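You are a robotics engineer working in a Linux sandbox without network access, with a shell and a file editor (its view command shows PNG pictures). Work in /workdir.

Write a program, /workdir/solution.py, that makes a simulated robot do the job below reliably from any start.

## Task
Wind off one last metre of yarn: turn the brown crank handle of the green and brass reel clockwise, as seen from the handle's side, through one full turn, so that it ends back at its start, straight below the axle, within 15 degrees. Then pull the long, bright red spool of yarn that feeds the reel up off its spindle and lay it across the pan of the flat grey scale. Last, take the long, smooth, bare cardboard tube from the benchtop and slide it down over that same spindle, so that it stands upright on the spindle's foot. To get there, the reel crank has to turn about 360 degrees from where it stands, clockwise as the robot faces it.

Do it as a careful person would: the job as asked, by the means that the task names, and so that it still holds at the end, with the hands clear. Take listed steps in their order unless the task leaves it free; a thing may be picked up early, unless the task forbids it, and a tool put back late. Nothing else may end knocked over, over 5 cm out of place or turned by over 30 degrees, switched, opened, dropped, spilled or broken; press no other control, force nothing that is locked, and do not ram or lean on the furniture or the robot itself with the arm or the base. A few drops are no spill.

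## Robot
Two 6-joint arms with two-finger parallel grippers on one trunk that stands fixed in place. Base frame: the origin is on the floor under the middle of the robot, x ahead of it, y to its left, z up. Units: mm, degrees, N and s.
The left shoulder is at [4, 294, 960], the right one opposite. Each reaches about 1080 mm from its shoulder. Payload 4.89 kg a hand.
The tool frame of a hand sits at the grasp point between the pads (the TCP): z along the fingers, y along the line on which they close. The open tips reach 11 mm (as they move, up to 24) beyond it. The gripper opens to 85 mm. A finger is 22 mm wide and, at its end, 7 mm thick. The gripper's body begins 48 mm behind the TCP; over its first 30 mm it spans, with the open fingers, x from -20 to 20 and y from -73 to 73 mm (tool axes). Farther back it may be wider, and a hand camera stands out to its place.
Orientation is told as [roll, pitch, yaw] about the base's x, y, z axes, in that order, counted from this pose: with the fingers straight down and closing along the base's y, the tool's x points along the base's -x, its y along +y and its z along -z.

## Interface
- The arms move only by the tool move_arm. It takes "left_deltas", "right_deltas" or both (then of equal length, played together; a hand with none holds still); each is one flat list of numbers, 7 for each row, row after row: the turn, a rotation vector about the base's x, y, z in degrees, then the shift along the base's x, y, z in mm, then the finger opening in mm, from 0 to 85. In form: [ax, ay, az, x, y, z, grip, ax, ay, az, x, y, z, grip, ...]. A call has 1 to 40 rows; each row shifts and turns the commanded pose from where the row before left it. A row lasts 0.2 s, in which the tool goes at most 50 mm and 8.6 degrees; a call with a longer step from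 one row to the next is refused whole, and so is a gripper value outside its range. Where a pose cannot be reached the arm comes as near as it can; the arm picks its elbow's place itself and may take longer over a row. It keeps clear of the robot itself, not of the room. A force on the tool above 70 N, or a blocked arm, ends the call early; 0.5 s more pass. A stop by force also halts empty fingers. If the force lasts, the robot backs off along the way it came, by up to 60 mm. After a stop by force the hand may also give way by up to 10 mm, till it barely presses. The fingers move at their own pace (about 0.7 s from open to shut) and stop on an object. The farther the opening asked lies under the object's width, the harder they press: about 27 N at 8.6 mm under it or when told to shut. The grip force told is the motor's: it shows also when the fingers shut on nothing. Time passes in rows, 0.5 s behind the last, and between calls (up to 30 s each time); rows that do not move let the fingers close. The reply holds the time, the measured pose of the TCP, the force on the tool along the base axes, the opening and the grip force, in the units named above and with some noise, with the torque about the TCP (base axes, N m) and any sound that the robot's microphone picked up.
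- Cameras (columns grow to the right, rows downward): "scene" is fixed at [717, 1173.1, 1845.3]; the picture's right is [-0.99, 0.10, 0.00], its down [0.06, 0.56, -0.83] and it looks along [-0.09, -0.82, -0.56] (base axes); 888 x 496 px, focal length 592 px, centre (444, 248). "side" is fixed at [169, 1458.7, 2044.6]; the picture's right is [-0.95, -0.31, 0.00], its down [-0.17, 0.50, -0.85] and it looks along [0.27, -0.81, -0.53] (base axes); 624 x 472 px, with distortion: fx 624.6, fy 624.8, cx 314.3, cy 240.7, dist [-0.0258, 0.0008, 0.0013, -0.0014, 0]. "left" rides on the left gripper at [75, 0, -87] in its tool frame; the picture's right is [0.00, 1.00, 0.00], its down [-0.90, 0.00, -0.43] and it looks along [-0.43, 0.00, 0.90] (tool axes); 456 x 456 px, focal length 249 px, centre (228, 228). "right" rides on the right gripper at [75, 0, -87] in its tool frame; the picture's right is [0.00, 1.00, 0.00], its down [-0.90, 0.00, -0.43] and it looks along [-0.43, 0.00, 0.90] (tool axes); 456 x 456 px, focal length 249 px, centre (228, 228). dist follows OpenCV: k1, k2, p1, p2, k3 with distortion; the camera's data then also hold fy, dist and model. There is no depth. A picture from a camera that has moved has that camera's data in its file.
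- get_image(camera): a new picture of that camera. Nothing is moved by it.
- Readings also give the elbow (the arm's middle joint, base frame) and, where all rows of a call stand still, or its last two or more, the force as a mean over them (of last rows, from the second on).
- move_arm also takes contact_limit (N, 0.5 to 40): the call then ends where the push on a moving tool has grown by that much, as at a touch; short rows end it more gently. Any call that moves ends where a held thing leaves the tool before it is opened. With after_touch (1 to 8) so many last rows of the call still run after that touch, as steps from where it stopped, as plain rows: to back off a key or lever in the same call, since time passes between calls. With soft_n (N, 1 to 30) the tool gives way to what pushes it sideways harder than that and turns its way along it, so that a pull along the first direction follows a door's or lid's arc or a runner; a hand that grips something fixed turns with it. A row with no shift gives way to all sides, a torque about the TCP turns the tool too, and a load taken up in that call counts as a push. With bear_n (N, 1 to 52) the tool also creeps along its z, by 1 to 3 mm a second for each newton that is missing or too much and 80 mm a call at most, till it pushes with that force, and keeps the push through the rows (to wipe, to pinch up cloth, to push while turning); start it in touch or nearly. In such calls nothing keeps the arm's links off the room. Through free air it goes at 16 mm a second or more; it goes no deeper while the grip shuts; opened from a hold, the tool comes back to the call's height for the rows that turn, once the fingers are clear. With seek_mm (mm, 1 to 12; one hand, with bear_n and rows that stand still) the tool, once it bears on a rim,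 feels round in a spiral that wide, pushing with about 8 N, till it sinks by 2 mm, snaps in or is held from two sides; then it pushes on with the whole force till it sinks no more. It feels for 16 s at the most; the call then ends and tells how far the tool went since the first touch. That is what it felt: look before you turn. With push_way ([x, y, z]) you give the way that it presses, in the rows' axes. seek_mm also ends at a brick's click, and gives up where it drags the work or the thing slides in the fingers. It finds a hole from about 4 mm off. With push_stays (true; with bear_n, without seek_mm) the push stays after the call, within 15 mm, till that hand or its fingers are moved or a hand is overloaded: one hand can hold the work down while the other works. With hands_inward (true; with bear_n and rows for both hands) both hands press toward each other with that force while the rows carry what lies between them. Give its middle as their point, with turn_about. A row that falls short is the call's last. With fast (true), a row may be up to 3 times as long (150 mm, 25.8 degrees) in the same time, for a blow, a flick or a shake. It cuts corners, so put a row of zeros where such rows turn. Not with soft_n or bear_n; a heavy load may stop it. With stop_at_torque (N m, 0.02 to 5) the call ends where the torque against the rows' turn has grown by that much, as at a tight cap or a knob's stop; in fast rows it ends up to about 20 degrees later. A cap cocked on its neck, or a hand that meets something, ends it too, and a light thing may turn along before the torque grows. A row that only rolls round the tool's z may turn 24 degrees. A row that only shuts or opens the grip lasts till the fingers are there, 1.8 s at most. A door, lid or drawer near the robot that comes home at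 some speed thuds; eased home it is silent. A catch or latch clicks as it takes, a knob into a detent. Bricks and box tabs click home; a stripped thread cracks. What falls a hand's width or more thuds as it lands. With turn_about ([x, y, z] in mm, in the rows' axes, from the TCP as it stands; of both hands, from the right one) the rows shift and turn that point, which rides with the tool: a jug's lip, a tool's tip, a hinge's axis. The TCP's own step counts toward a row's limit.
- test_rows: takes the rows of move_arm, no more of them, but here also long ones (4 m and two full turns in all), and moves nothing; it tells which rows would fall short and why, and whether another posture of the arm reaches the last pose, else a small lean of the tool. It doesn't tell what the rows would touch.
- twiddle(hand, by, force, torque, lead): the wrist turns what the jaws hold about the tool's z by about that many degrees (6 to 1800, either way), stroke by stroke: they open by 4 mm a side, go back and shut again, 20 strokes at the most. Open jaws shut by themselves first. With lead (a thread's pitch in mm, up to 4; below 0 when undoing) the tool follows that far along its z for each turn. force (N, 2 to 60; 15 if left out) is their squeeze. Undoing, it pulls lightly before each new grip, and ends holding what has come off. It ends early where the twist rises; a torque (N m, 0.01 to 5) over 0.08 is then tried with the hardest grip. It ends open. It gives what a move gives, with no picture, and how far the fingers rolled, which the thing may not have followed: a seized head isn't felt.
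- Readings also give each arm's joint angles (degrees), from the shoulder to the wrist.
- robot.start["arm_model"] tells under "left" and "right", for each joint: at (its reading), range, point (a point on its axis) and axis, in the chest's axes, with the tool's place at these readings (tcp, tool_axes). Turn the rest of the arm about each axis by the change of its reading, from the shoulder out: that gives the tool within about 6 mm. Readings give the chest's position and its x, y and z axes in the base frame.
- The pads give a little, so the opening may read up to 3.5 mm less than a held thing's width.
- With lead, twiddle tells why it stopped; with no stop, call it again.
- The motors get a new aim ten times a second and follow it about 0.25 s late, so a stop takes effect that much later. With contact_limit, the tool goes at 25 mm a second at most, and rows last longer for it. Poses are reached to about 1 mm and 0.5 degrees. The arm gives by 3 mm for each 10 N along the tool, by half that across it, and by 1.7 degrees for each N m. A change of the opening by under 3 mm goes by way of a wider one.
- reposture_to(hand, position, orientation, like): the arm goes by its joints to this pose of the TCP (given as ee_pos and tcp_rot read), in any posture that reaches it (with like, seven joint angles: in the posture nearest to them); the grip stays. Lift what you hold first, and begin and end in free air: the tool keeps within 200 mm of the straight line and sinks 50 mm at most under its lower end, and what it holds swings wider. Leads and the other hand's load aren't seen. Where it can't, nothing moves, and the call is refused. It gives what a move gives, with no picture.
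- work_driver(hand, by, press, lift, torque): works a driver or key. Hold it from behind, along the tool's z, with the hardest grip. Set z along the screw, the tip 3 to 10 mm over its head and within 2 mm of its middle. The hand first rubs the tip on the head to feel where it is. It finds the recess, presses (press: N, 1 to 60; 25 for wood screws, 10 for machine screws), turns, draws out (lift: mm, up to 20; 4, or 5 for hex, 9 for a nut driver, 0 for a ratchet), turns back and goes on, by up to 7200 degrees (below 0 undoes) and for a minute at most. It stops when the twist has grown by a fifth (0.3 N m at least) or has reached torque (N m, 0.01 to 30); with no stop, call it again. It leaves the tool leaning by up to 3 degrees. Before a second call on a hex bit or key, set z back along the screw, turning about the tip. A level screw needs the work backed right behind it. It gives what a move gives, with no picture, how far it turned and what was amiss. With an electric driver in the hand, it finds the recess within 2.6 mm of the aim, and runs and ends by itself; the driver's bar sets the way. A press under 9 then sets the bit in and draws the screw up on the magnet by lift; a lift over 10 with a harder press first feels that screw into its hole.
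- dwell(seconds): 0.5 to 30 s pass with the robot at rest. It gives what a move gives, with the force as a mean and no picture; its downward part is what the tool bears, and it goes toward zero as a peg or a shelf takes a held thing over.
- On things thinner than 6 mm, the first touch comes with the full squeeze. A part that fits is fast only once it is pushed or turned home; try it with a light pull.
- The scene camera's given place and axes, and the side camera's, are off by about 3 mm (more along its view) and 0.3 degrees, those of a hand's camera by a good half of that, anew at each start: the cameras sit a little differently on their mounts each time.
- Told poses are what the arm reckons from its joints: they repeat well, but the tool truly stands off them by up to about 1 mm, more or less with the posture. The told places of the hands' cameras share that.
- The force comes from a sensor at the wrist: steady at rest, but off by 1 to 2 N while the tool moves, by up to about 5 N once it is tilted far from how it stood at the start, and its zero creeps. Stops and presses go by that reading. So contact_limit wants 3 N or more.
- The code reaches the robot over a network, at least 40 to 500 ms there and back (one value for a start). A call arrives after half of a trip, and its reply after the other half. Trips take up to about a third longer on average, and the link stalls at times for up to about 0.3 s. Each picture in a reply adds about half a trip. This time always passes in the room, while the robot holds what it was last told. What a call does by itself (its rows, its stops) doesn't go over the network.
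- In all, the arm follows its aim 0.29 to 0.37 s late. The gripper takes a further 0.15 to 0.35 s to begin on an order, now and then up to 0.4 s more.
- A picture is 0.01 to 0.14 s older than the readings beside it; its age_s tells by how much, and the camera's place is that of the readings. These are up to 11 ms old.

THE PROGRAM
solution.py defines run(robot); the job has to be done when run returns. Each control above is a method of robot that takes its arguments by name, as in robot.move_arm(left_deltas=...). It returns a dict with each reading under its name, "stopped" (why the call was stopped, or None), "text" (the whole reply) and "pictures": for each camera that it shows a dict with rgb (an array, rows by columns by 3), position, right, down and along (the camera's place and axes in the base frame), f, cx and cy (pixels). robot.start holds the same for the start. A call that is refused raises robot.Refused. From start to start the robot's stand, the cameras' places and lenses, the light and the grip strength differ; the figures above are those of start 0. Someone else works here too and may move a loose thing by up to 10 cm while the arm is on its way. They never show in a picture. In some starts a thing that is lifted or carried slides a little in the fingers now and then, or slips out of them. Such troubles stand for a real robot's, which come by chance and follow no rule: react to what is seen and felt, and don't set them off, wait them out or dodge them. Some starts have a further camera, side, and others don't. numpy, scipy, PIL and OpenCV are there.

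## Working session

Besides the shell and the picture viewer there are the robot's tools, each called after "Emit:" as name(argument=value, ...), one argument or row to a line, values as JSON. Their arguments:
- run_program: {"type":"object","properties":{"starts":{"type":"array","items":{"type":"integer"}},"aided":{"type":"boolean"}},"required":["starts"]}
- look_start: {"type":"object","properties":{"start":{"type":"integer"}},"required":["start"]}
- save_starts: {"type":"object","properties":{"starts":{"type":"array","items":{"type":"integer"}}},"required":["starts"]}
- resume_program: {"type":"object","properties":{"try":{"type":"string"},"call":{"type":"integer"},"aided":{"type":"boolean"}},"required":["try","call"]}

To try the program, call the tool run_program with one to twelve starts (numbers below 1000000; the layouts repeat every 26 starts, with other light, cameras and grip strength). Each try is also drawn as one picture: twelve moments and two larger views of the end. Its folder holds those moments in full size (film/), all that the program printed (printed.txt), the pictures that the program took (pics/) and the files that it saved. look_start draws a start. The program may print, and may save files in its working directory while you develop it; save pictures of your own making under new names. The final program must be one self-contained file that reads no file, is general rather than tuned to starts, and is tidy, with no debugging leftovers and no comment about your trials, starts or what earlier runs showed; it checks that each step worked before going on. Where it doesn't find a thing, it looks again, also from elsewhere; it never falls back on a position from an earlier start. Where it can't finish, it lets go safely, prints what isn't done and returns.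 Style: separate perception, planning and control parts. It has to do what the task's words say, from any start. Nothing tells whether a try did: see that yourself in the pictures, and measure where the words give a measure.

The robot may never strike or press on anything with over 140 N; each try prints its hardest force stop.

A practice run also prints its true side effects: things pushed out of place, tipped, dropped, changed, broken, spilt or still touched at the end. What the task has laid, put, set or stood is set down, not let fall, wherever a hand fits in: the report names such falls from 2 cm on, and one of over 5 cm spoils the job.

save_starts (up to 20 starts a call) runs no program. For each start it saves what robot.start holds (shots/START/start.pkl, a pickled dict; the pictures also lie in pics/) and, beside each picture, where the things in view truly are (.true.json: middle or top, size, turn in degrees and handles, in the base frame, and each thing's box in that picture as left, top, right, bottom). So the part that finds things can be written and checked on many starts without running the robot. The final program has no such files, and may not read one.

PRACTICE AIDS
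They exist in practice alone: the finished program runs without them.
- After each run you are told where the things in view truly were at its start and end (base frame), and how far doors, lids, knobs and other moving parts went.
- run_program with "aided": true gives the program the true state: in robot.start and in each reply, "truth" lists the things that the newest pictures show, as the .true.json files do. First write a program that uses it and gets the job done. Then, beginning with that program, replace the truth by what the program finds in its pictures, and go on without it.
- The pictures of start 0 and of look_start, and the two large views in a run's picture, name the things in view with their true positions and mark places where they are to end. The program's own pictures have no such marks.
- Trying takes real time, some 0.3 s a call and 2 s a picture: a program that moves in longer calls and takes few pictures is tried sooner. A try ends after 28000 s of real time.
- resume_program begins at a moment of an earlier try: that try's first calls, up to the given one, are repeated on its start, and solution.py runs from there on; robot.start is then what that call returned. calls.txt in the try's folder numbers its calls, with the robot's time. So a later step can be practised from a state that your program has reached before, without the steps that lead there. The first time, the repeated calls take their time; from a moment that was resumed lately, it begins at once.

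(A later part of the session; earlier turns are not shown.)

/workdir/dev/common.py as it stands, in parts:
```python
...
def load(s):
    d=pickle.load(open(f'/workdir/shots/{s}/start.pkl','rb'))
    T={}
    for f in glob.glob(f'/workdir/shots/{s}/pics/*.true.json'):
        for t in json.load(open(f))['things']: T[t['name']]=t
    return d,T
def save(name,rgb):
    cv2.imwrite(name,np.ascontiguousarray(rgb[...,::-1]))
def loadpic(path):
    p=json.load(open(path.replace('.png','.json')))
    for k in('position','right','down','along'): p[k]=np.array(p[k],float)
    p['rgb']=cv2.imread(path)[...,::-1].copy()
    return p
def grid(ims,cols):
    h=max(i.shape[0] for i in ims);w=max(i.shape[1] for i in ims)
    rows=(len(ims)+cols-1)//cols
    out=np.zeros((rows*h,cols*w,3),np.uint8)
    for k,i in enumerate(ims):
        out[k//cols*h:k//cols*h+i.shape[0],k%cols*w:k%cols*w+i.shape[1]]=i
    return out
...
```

```bash
cd /workdir; echo == 0; sed -n '/hover_over_spindle/,$p' runs/014_start0/out.txt | grep -v "pic right" | cut -c1-165 | sed -n '5,32p'; echo == 2; awk '/DROP/{n++} n>=2' runs/014_start2/out.txt | grep -v "pic right"| cut -c1-165 | head -20; echo == 4;  sed -n '/TUBE MOVED/,$p' runs/014_start4/out.txt | grep -v "pic right" | grep -v "r glide" | cut -c1-175 | head -90
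```

```text
== 0
103 l glide<travel<hover_over_spindle 1 P[839, -33, 1152][1, -79, -33] d [-0.0, -0.4, 0.2] F [-2.5, 3.5, -1.4] gap 26.6 
104 l slide_tube_on<slide_tube_on_<bring_tube 1 P[839, -33, 1152][1, -79, -33] d [-0.1, -0.5, -0.3] F [-2.8, 3.6, -1.1] gap 26.6 
*** DROP [838.2, -32.9, 1089.0]
111 l touch_down<slide_tube_on<slide_tube_on_ 1 P[839, -33, 1026][1, -79, -33] d [-0.4, 0.3, 63.2] F [-2.7, 3.3, -2.2] gap 25.2 injected drop
   pic left  cop[810.0, 351.0, 893.0]y-131.0t90 tube[848.0, -39.0, 1018.0]y-41.0t0 cale[790.0, 350.0, 859.0]y-86.0t0
   fit find_held Rod[849.5, -41.8, 1018.8][0.002, 0.001, 1.0] 0.60/1.30
114 l release<draw_back<let_go 1 P[838, -33, 1089][1, -79, -34] d [0.0, 0.0, 0.0] F [-3.1, 3.7, -2.1] gap 59.8 
116 l glide<draw_back<let_go 1 P[747, 25, 1111][1, -79, -34] d [0.1, -0.7, 0.3] F [-1.7, 3.7, -2.0] gap 59.8 
118 l glide<travel<<genexpr> 1 P[768, 10, 1063][0, -60, -33] d [0.6, 0.6, -1.3] F [-2.5, 2.8, -1.9] gap 85.3 
   pic left  cop[810.0, 351.0, 893.0]y-131.0t90 tube[848.0, -39.0, 1018.0]y-41.0t0 cale[790.0, 350.0, 859.0]y-86.0t0
   fit find_among Rod[849.1, -41.4, 1018.7][-0.003, 0.006, 1.0] 0.59/1.90
121 l glide<travel<spool_is_on_pan 1 P[795, 349, 1121][0, -10, 0] d [-0.7, -0.0, 1.2] F [-0.2, 0.0, -1.1] gap 85.3 
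   pic left  cop[810.0, 351.0, 893.0]y-131.0t90 tube[848.0, -39.0, 1018.0]y-41.0t0 cale[790.0, 350.0, 859.0]y-86.0t0
   fit find_lying Rod[814.8, 348.0, 891.9][0.756, -0.655, 0.0] 0.83/1.00 0.80/1.00 0.30/1.00 0.29/1.00
   fit find_pan Rod[793.1, 347.8, 870.5][0.998, 0.068, 0.0] 0.80/0.75 0.45/0.56
124 r glide<travel<rest 1 P[400, -450, 1320][0, -30, 20] d [1.0, 1.1, 0.1] F [0.3, -0.1, 0.0] gap 85.3 
127 l glide<travel<rest 1 P[400, 320, 1300][0, -20, 0] d [-0.1, 0.0, -0.8] F [-0.9, 0.7, -1.1] gap 85.3 
== 2
*** DROP [589.2, 63.5, 1132.2]
113 l glide<travel<hover_over_spindle 2 P[739, 66, 1142][0, -60, -30] d [-149.3, -2.4, -9.7] F [-0.7, 0.4, -0.9] gap 0.0 injected drop
115 l release<draw_back<let_go 1 P[589, 64, 1132][11, -41, -49] d [0.0, 0.0, 0.0] F [-0.6, 0.6, -0.8] gap 59.9 
116 l glide<draw_back<let_go 1 P[589, 64, 1202][11, -41, -49] d [0.1, 0.1, -0.8] F [-0.7, 0.3, -0.9] gap 59.9 
118 l glide<travel<search 1 P[590, 42, 1116][0, -10, 0] d [-0.2, -0.5, 0.7] F [-0.4, 0.3, -0.6] gap 59.9 
   pic left  cop[710.0, 451.0, 893.0]y-129.0t90 tube[732.0, 9.0, 886.0]y29.0t90
   fit find_lying Rod[739.3, 13.5, 872.4][0.472, -0.882, 0.0] 0.55/0.70 0.53/0.75 0.41/0.90 0.41/0.90
122 l glide<travel<rest 1 P[400, 320, 1300][0, -20, 0] d [-0.1, 0.1, -0.4] F [0.2, -0.4, -1.1] gap 85.1 
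== 4
*** TUBE MOVED [579.0, -150.0, 863.0]
85 l glide<travel<search 1 P[537, -92, 1117][0, -10, 0] d [1.0, -1.0, -1.7] F [-0.6, 0.2, 0.2] gap 85.2 
   pic left  cop[698.0, 357.0, 893.0]y-130.0t90 tube[579.0, -150.0, 863.0]y2.0t90
   fit find_lying Rod[583.5, -151.4, 862.3][-0.005, -1.0, 0.0] 0.68/1.00 0.65/1.00 0.55/1.00 0.53/1.00
90 l glide<travel<hover_to_grasp 1 P[583, -163, 950][0, 30, 90] d [-0.3, 1.4, 0.3] F [-0.6, -0.8, -0.1] gap 43.9 
   pic left  cop[698.0, 357.0, 893.0]y-130.0t90 tube[579.0, -150.0, 863.0]y2.0t90
   fit find_lying Rod[582.3, -143.8, 866.2][-0.0, -1.0, 0.0] 0.75/0.70 0.64/0.70 0.56/0.80 0.46/0.90
92 l glide<grip_lying<pick_up 1 P[582, -163, 924][0, 30, 90] d [0.0, -0.4, -0.7] F [-0.5, -0.5, 0.0] gap 43.9 
94 l touch_down<grip_lying<pick_up 1 P[582, -163, 889][0, 30, 90] d [0.7, 0.2, 7.7] F [-0.3, -0.4, 0.3] gap 43.9 stopped in row 5 (left hand): the force on the tool changed by
98 l roll_off_board<grip_lying<pick_up 2 P[548, -163, 898][-1, 30, 89] d [0.2, -0.0, 0.4] F [0.6, -0.4, 1.5] gap 44.4 
100 l glide<pick_up<pick_up_ 1 P[548, -163, 1008][-1, 30, 89] d [0.1, 0.5, -0.2] F [-0.3, -0.7, -0.8] gap 43.9 
104 l glide<travel<search 1 P[568, -151, 1117][0, -10, 0] d [0.1, 0.0, -0.6] F [-0.4, 0.3, 0.1] gap 43.9 
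   pic left  cop[698.0, 357.0, 893.0]y-130.0t90 tube[565.0, -150.0, 863.0]y1.0t90
   fit find_lying Rod[568.7, -151.6, 861.6][-0.019, -1.0, 0.0] 0.70/1.00 0.64/1.00 0.55/1.00 0.51/1.00
108 l glide<travel<hover_to_grasp 1 P[568, -164, 950][0, 30, 89] d [-0.4, -0.3, 1.0] F [-0.5, -0.4, 0.0] gap 43.9 
   pic left  cop[698.0, 357.0, 893.0]y-130.0t90 tube[565.0, -150.0, 863.0]y1.0t90
   fit find_lying Rod[568.1, -144.2, 866.2][-0.016, -1.0, 0.0] 0.72/0.70 0.60/0.70 0.54/0.80 0.44/0.90
110 l glide<grip_lying<pick_up 1 P[568, -164, 924][0, 30, 89] d [0.7, 0.2, -0.5] F [-0.7, -0.4, -0.3] gap 43.9 
113 l touch_down<grip_lying<pick_up 1 P[568, -164, 889][0, 30, 89] d [0.6, 0.6, 1.0] F [-0.7, -0.3, 1.5] gap 43.9 
114 l touch_down<grip_lying<pick_up 1 P[568, -164, 862][0, 30, 89] d [0.4, 0.6, 27.9] F [-0.6, -0.7, 1.1] gap 43.9 stopped in row 3 (left hand): the force on the tool changed 
115 l grip_lying<pick_up<pick_up_ 1 P[568, -163, 892][0, 30, 89] d [0.2, 0.2, -0.9] F [-0.2, -0.7, -0.4] gap 43.9 
117 l grip<grip_lying<pick_up 1 P[568, -163, 892][0, 30, 89] d [0.1, -0.6, 3.7] F [-1.4, -0.7, 6.6] gap 20.4 
118 l glide<pick_up<pick_up_ 1 P[568, -163, 1002][0, 30, 89] d [0.1, -0.7, -88.0] F [-0.5, -0.2, -0.9] gap 0.0 stopped in row 3 (left hand): the held thing left the tool; the 
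120 l release<draw_back<let_go 1 P[568, -164, 914][0, 30, 89] d [-0.1, -0.1, -0.3] F [-0.6, -0.3, -0.4] gap 60.0 
121 l glide<draw_back<let_go 1 P[568, -164, 984][0, 30, 89] d [-0.4, 0.1, -0.9] F [-0.6, -0.9, -0.8] gap 60.0 
125 l glide<travel<search 1 P[552, -152, 1117][0, -10, 0] d [0.7, 0.1, 0.1] F [0.2, -0.2, -0.4] gap 60.0 
   pic left  cop[698.0, 357.0, 893.0]y-130.0t90 tube[571.0, -150.0, 864.0]y6.0t90
   fit find_lying Rod[574.5, -152.4, 862.4][0.007, -1.0, 0.0] 0.72/1.00 0.66/1.00 0.56/1.00 0.52/1.00
130 l glide<travel<hover_to_grasp 1 P[575, -164, 950][0, 30, 90] d [-0.1, 0.1, 0.3] F [-0.9, -0.5, 0.0] gap 43.9 
   pic left  cop[698.0, 357.0, 893.0]y-130.0t90 tube[571.0, -150.0, 864.0]y6.0t90
   fit find_lying Rod[573.6, -144.6, 866.2][0.01, -1.0, 0.0] 0.74/0.70 0.63/0.70 0.56/0.80 0.45/0.90
132 l glide<grip_lying<pick_up 1 P[574, -164, 924][0, 30, 91] d [0.1, -0.2, -0.2] F [-1.2, -0.3, -0.4] gap 43.9 
134 l touch_down<grip_lying<pick_up 1 P[574, -164, 889][0, 30, 91] d [0.4, -0.6, 7.9] F [-1.2, -0.2, 0.9] gap 43.9 stopped in row 5 (left hand): the force on the tool changed 
138 l roll_off_board<grip_lying<pick_up 2 P[539, -165, 898][-1, 30, 90] d [0.4, 0.6, 1.4] F [0.7, 0.5, 4.2] gap 44.9 
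139 l glide<pick_up<pick_up_ 1 P[539, -165, 1008][-1, 30, 90] d [-0.4, 0.8, -1.0] F [-0.9, -0.8, -0.4] gap 43.9 
143 l glide<travel<search 1 P[559, -152, 1117][0, -10, 0] d [0.1, -0.4, 1.0] F [0.2, 0.9, -0.2] gap 43.9 
   pic left  cop[698.0, 357.0, 893.0]y-130.0t90 tube[559.0, -150.0, 864.0]y1.0t90
   fit find_lying Rod[562.0, -151.5, 862.0][-0.005, -1.0, 0.0] 0.69/1.00 0.64/1.00 0.57/1.00 0.50/1.00
148 l glide<travel<hover_to_grasp 1 P[562, -106, 949][0, 12, -90] d [-0.2, 0.2, -0.3] F [-0.6, 0.8, 0.5] gap 43.9 
   pic left  cop[698.0, 357.0, 893.0]y-130.0t90 tube[559.0, -150.0, 864.0]y1.0t90
   fit find_lying Rod[557.2, -152.5, 865.4][-0.001, -1.0, 0.0] 0.70/0.80 0.64/0.75 0.56/0.90 0.51/0.80
150 l glide<grip_lying<pick_up 1 P[557, -106, 923][0, 12, -90] d [0.0, 0.1, 0.1] F [0.1, 0.1, 0.4] gap 43.9 
152 l touch_down<grip_lying<pick_up 1 P[557, -106, 887][0, 12, -90] d [0.5, -0.0, -0.0] F [0.1, -0.1, 0.3] gap 43.9 
155 l touch_down<grip_lying<pick_up 1 P[557, -106, 860][0, 12, -90] d [0.1, 0.1, 13.9] F [-0.3, -0.3, 1.2] gap 43.9 stopped in row 8 (left hand): the force on the tool changed
156 l grip_lying<pick_up<pick_up_ 1 P[557, -106, 877][0, 12, -90] d [-0.1, 0.1, 0.1] F [0.1, 0.0, 0.1] gap 43.9 
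157 l grip<grip_lying<pick_up 1 P[557, -106, 877][0, 12, -90] d [-0.1, 0.0, 0.2] F [0.1, 0.3, -0.1] gap 27.6 
159 l glide<pick_up<pick_up_ 1 P[557, -106, 987][0, 12, -90] d [-0.2, 0.3, -0.0] F [-0.1, -0.1, -0.5] gap 27.6 
164 l glide<travel<hover_over_spindle 2 P[740, -35, 1144][1, -78, -31] d [-0.8, 0.6, 1.0] F [0.3, 0.6, -0.7] gap 27.6 
   pic left  cop[698.0, 357.0, 893.0]y-130.0t90 tube[751.0, -41.0, 1188.0]y-2.0t1
   fit find_held Rod[751.5, -43.1, 1185.2][0.007, -0.001, 1.0] 0.63/1.40
*** SLIDE
170 l glide<travel<hover_over_spindle 1 P[743, -36, 1128][4, -84, -34] d [0.1, -0.5, -0.2] F [-0.1, 1.1, -0.4] gap 27.6 
171 l slide_tube_on<bring_tube<persist 1 P[743, -36, 1128][4, -84, -34] d [0.3, -0.4, -0.3] F [-0.1, 0.8, -0.4] gap 27.6 
174 l touch_down<slide_tube_on<bring_tube 1 P[743, -36, 1002][4, -84, -34] d [-0.1, -0.0, 81.7] F [0.4, 1.0, 0.9] gap 27.6 stopped in row 8 (left hand): the force on the tool 
   pic left  cop[698.0, 357.0, 893.0]y-130.0t90 tube[750.0, -40.0, 1129.0]y-2.0t6 cale[690.0, 350.0, 859.0]y-86.0t0
   fit find_held Rod[751.1, -41.7, 1128.9][-0.095, 0.057, 0.994] 0.56/1.30
178 l glide<slide_tube_on<bring_tube 1 P[743, -36, 1127][3, -84, -33] d [0.4, -0.2, -0.7] F [0.8, 0.9, -0.6] gap 27.6 
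179 l glide<travel<hover_over_spindle 1 P[738, -33, 1145][2, -78, -32] d [0.3, 0.9, -0.4] F [0.2, 1.3, 0.1] gap 27.6 
   pic left  cop[698.0, 357.0, 893.0]y-130.0t90 tube[749.0, -40.0, 1189.0]y-2.0t0
   fit find_held Rod[750.2, -41.3, 1190.1][0.001, -0.004, 1.0] 0.64/1.35
182 l glide<travel<hover_over_spindle 1 P[739, -33, 1113][1, -78, -31] d [-0.3, -0.4, 0.6] F [-0.2, 0.8, -1.0] gap 27.6 
183 l slide_tube_on<bring_tube<persist 1 P[739, -33, 1113][1, -78, -31] d [-0.2, -0.5, -0.2] F [-0.2, 0.6, -0.1] gap 27.6 
189 l touch_down<slide_tube_on<bring_tube 1 P[739, -33, 987][1, -78, -31] d [-0.8, -0.5, 5.7] F [0.4, 1.0, -0.6] gap 27.6 
191 l touch_down<slide_tube_on<bring_tube 1 P[739, -33, 960][1, -78, -31] d [1.1, -1.0, 34.1] F [0.3, 0.3, -0.5] gap 27.6 stopped in row 5 (left hand): the arm was blocked (fo
   pic left  cop[698.0, 357.0, 893.0]y-130.0t90 tube[750.0, -40.0, 1038.0]y-3.0t1 cale[690.0, 350.0, 859.0]y-86.0t0
   fit find_held Rod[751.0, -42.3, 1032.2][-0.015, 0.001, 1.0] 0.55/1.40
194 l glide<slide_tube_on<bring_tube 1 P[740, -34, 1004][4, -79, -34] d [-0.2, -0.2, -2.2] F [0.4, 0.7, -0.7] gap 27.6 
195 l slide_tube_on<bring_tube<persist 1 P[743, -33, 1002][2, -78, -32] d [-1.6, -0.6, 0.1] F [-3.6, 0.1, -1.9] gap 27.6 
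196 l touch_down<slide_tube_on<bring_tube 1 P[743, -33, 994][2, -78, -32] d [-1.4, -0.6, 1.8] F [-3.4, -0.5, 1.4] gap 27.6 
198 l touch_down<slide_tube_on<bring_tube 1 P[743, -33, 967][2, -78, -32] d [-1.5, -0.4, 25.5] F [-3.1, 1.0, -1.8] gap 27.6 stopped in row 10 (left hand): the arm was blocked 
   pic left  cop[698.0, 357.0, 893.0]y-130.0t90 tube[752.0, -40.0, 1037.0]y-3.0t0 cale[690.0, 350.0, 859.0]y-86.0t0
   fit find_held Rod[753.3, -41.8, 1029.9][-0.006, 0.006, 1.0] 0.55/1.40
201 l glide<slide_tube_on<bring_tube 1 P[741, -34, 1003][1, -79, -31] d [0.0, -0.2, -2.8] F [-2.8, -0.4, -1.6] gap 27.6 
203 l slide_tube_on<bring_tube<persist 1 P[735, -33, 1000][1, -78, -32] d [2.0, 0.5, 0.6] F [1.5, -0.3, 0.6] gap 27.6 
204 l touch_down<slide_tube_on<bring_tube 1 P[735, -33, 996][1, -78, -32] d [1.9, 0.4, 1.2] F [3.1, -0.5, 0.9] gap 27.6 
206 l touch_down<slide_tube_on<bring_tube 1 P[735, -33, 969][1, -78, -32] d [2.3, -0.1, 25.2] F [0.8, 0.6, 0.1] gap 27.6 stopped in row 10 (left hand): the arm was blocked (fo
   pic left  cop[698.0, 357.0, 893.0]y-130.0t90 tube[748.0, -39.0, 1039.0]y-3.0t1 cale[690.0, 350.0, 859.0]y-86.0t0
   fit find_held Rod[748.8, -41.2, 1032.2][-0.019, 0.008, 1.0] 0.53/1.40
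209 l glide<slide_tube_on<bring_tube 1 P[737, -33, 1004][2, -80, -32] d [0.1, 0.4, -3.3] F [0.4, 0.9, -0.7] gap 27.6 
210 l slide_tube_on<bring_tube<persist 1 P[738, -29, 1001][1, -78, -31] d [0.1, -1.9, 0.2] F [-0.5, -4.0, -0.5] gap 27.6 
211 l touch_down<slide_tube_on<bring_tube 1 P[738, -29, 995][1, -78, -31] d [0.3, -1.7, 1.5] F [-1.0, -3.8, 2.2] gap 27.6 
215 l touch_down<slide_tube_on<bring_tube 1 P[738, -29, 968][1, -78, -31] d [-0.3, -2.0, 6.3] F [-0.7, -2.2, -0.3] gap 27.6 stopped in row 13 (left hand): the force on the too
   pic left  cop[698.0, 357.0, 893.0]y-130.0t90 tube[749.0, -38.0, 1018.0]y-3.0t0 cale[690.0, 350.0, 859.0]y-86.0t0
   fit find_held Rod[749.4, -40.4, 1019.6][-0.003, -0.002, 1.0] 0.57/1.30
218 l release<draw_back<let_go 1 P[738, -32, 974][0, -78, -31] d [0.8, 1.9, -0.2] F [0.2, 0.7, 0.0] gap 60.5 
220 l glide<draw_back<let_go 1 P[645, 23, 996][0, -78, -31] d [1.0, 2.1, -0.1] F [-0.2, 1.1, 0.1] gap 60.5 
222 l glide<travel<<genexpr> 1 P[666, 7, 1064][0, -60, -30] d [-0.6, -0.3, -0.4] F [-0.3, 0.6, 0.4] gap 85.2 
   pic left  cop[698.0, 357.0, 893.0]y-130.0t90 tube[749.0, -38.0, 1018.0]y-5.0t0 cale[690.0, 350.0, 859.0]y-86.0t0
   fit find_among Rod[750.1, -39.7, 1019.8][-0.001, 0.002, 1.0] 0.58/1.90
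227 l glide<travel<spool_is_on_pan 1 P[694, 349, 1121][0, -10, 0] d [0.6, -0.4, 0.8] F [-0.6, 0.7, 0.6] gap 85.2 
```

```bash
cd /workdir/dev; cat kin.py; python3 - <<'E'
import pickle,numpy as np
s=pickle.load(open('/workdir/shots/0/start.pkl','rb'))
m=s['arm_model']['left']
for k,v in m.items(): print(k,v)
E
```

```text
import numpy as np,pickle
from scipy.spatial.transform import Rotation as Rot
from scipy.optimize import least_squares
R0=np.diag([-1.,1,-1])
M=pickle.load(open('/workdir/shots/0/start.pkl','rb'))['arm_model']
def rpy(r,p,y): return Rot.from_euler('xyz',[r,p,y],degrees=True).as_matrix()@R0
def fk(h,q,full=False):
    m=M[h];R=np.eye(3);t=np.zeros(3);pts=[]
    for i in range(7):
        a=np.array(m['axis'][i]);p=np.array(m['point'][i])
        pts.append(R@p+t+[0,0,960])
        if not a.any(): continue
        r=Rot.from_rotvec(a/np.linalg.norm(a)*np.radians(q[i]-m['at'][i])).as_matrix()
        t=t+R@(p-r@p);R=R@r
    P=R@np.array(m['tcp'])+t+[0,0,960]; RR=R@np.array(m['tool_axes']).T
    return (P,RR,pts) if full else (P,RR)
def ik(h,P,R,q0):
    m=M[h];rg=np.array(m['range']);idx=[0,1,3,4,5,6]
    def f(x):
        q=np.zeros(7);q[idx]=x;p,r=fk(h,q)
        return np.r_[p-P,200*Rot.from_matrix(r@R.T).as_rotvec()]
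    s=least_squares(f,np.clip(np.array(q0,float)[idx],rg[idx,0]+.01,rg[idx,1]-.01),bounds=(rg[idx,0],rg[idx,1]))
    q=np.zeros(7);q[idx]=s.x
    return q,np.linalg.norm(s.fun)
def path(h,q,poses,n=8,verbose=True):
    for P,R in poses:
        p0,r0=fk(h,q);w=Rot.from_matrix(R@r0.T).as_rotvec();worst=0
        for k in range(1,n+1):
            q,e=ik(h,p0+(np.array(P)-p0)*k/n,Rot.from_rotvec(w*k/n).as_matrix()@r0,q);worst=max(worst,e)
        pts=fk(h,q,True)[2]
        if verbose: print(np.round(P),'q',np.round(q),'err %.1f'%worst,'elbow',np.round(pts[3]),'w1',np.round(pts[4]),'w2',np.round(pts[5]),'w3',np.round(pts[6]))
    return q
at [23.71, 0.36, 0.0, 46.35, 46.72, 90.01, 23.73]
range [[-170.0, 170.0], [-95.0, 112.0], [0.0, 0.0], [2.0, 164.0], [-66.0, 273.0], [-170.0, 170.0], [-175.0, 175.0]]
point [[60.0, 420.0, 0.0], [4.5, 293.7, 0.0], [4.5, 293.7, 0.0], [59.6, 412.5, 425.0], [320.8, 297.8, 693.8], [269.8, 181.5, 693.8], [361.3, 141.3, 593.8]]
axis [[0.0, 0.0, -1.0], [0.4022, 0.9156, 0.0], [0.0, 0.0, 0.0], [0.4022, 0.9156, 0.0], [-0.4022, -0.9156, 0.0], [0.9156, -0.4022, 0.0003], [-0.0003, 0.0, 1.0]]
slides [False, False, False, False, False, False, False]
tcp [361.4, 141.3, 451.8]
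tool_axes [[-1.0, -0.0002, -0.0003], [-0.0002, 1.0, 0.0], [0.0003, 0.0, -1.0]]
```

```bash
cd /workdir/dev; ls ../runs/014_start4/pics | grep -v json | tail -22 | tr '\n' ' '; python3 - <<'E'
from common import *
fs=sorted(glob.glob('/workdir/runs/014_start4/pics/*_right.png'))
a=[cv2.resize(loadpic(f)['rgb'][::-1,::-1][130:380,0:300].copy(),None,fx=2,fy=2,interpolation=cv2.INTER_CUBIC) for f in (fs[-5],sorted(glob.glob('/workdir/runs/012_start47651/pics/*_right.png'))[-2])]
save('/workdir/dev/a.png',grid(a,2))
E
```

```text
086_left.png 100_left.png 103_left.png 112_left.png 116_left.png 129_right.png 130_left.png 136_right.png 137_left.png 141_right.png 142_left.png 149_right.png 150_left.png 155_right.png 156_left.png 162_right.png 163_left.png 169_right.png 170_left.png 173_right.png 177_left.png 180_left.png 
```

View /workdir/dev/a.png

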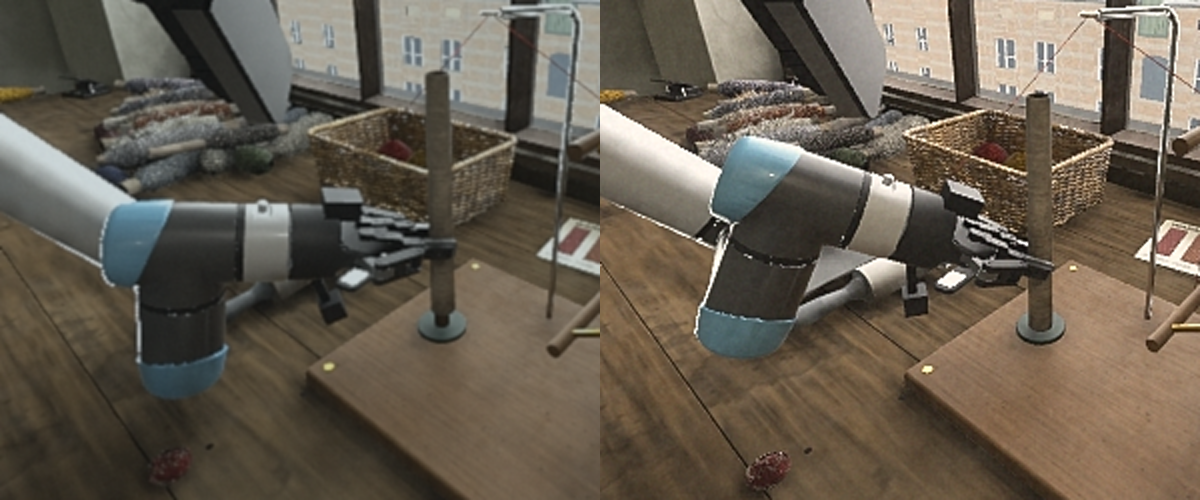

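```bash
cd /workdir/dev; grep -h "touch_down<slide_tube_on" ../runs/01[012]_*/out.txt | grep stopped | sed -E 's/.*P\[[0-9]+, -?[0-9]+, ([0-9]+)\]\[(.*)\] d \[.*, (.*)\] F.*/\1+\3 \2/' | tr '\n' '|'; cat > boxes.py <<'E'
from common import *
import sys
foot=np.array([850,-40,878.])
B=np.array([[[-100,-495,40],[110,-165,370]],[[-122,-415,-6],[-100,-245,222]],[[-232,-345,125],[-122,-315,222]],[[90,-102,-6],[110,-82,370]],[[-12,-102,348],[110,-50,370]]],float)
ims=[]
fs=sorted(glob.glob('/workdir/runs/010_start0/pics/*_right.png'))
ls=sorted(glob.glob('/workdir/runs/010_start0/pics/*_left.png'))
for f in [fs[1],fs[3],ls[8],'/workdir/runs/010_start0/pics/000_scene.png']:
    p=loadpic(f);S=2 if 'scene' not in f else 4
    im=cv2.resize(p['rgb'],None,fx=S,fy=S,interpolation=cv2.INTER_CUBIC).copy()
    A=np.array([p['right'],p['down'],p['along']])
    def pr(q):
        l=(q-np.array(p['position']))@A.T;return (np.array([p['cx'],p['cy']])+p['f']*l[:2]/max(l[2],1))*S
    for b,c in zip(B,[(0,255,0),(0,255,255),(255,0,255),(255,255,0),(255,255,0)]):
        for i in range(8):
            for k in range(3):
                if not i>>k&1:
                    u=np.array([b[i>>j&1,j] for j in range(3)])+foot;v=u.copy();v[k]=b[1,k]+foot[k]
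                    cv2.line(im,tuple(np.int32(pr(u))),tuple(np.int32(pr(v))),c,1)
    if 'scene' in f:
        c=np.int32(pr(foot+[0,-250,200]));im=im[max(c[1]-456,0):,max(c[0]-456,0):][:912,:912]
    else: im=im[::-1,::-1]
    ims.append(cv2.resize(im,(640,640),interpolation=cv2.INTER_AREA))
save('/workdir/dev/a.png',grid(ims,2))
E
python3 boxes.py
```

```text
990+18.2 -1, -78, -30|956+13.9 0, -61, -31|958+12.3 0, -61, -30|991+14.9 1, -79, -32|958+13.0 -1, -62, -30|957+14.6 1, -60, -31|957+16.0 0, -60, -31|960+13.0 1, -61, -32|956+15.4 0, -60, -31|956+12.3 1, -61, -31|958+15.9 -1, -61, -30|960+14.1 0, -61, -31|960+13.4 1, -61, -31|962+10.9 0, -60, -30|998+10.7 -2, -78, -29|
```

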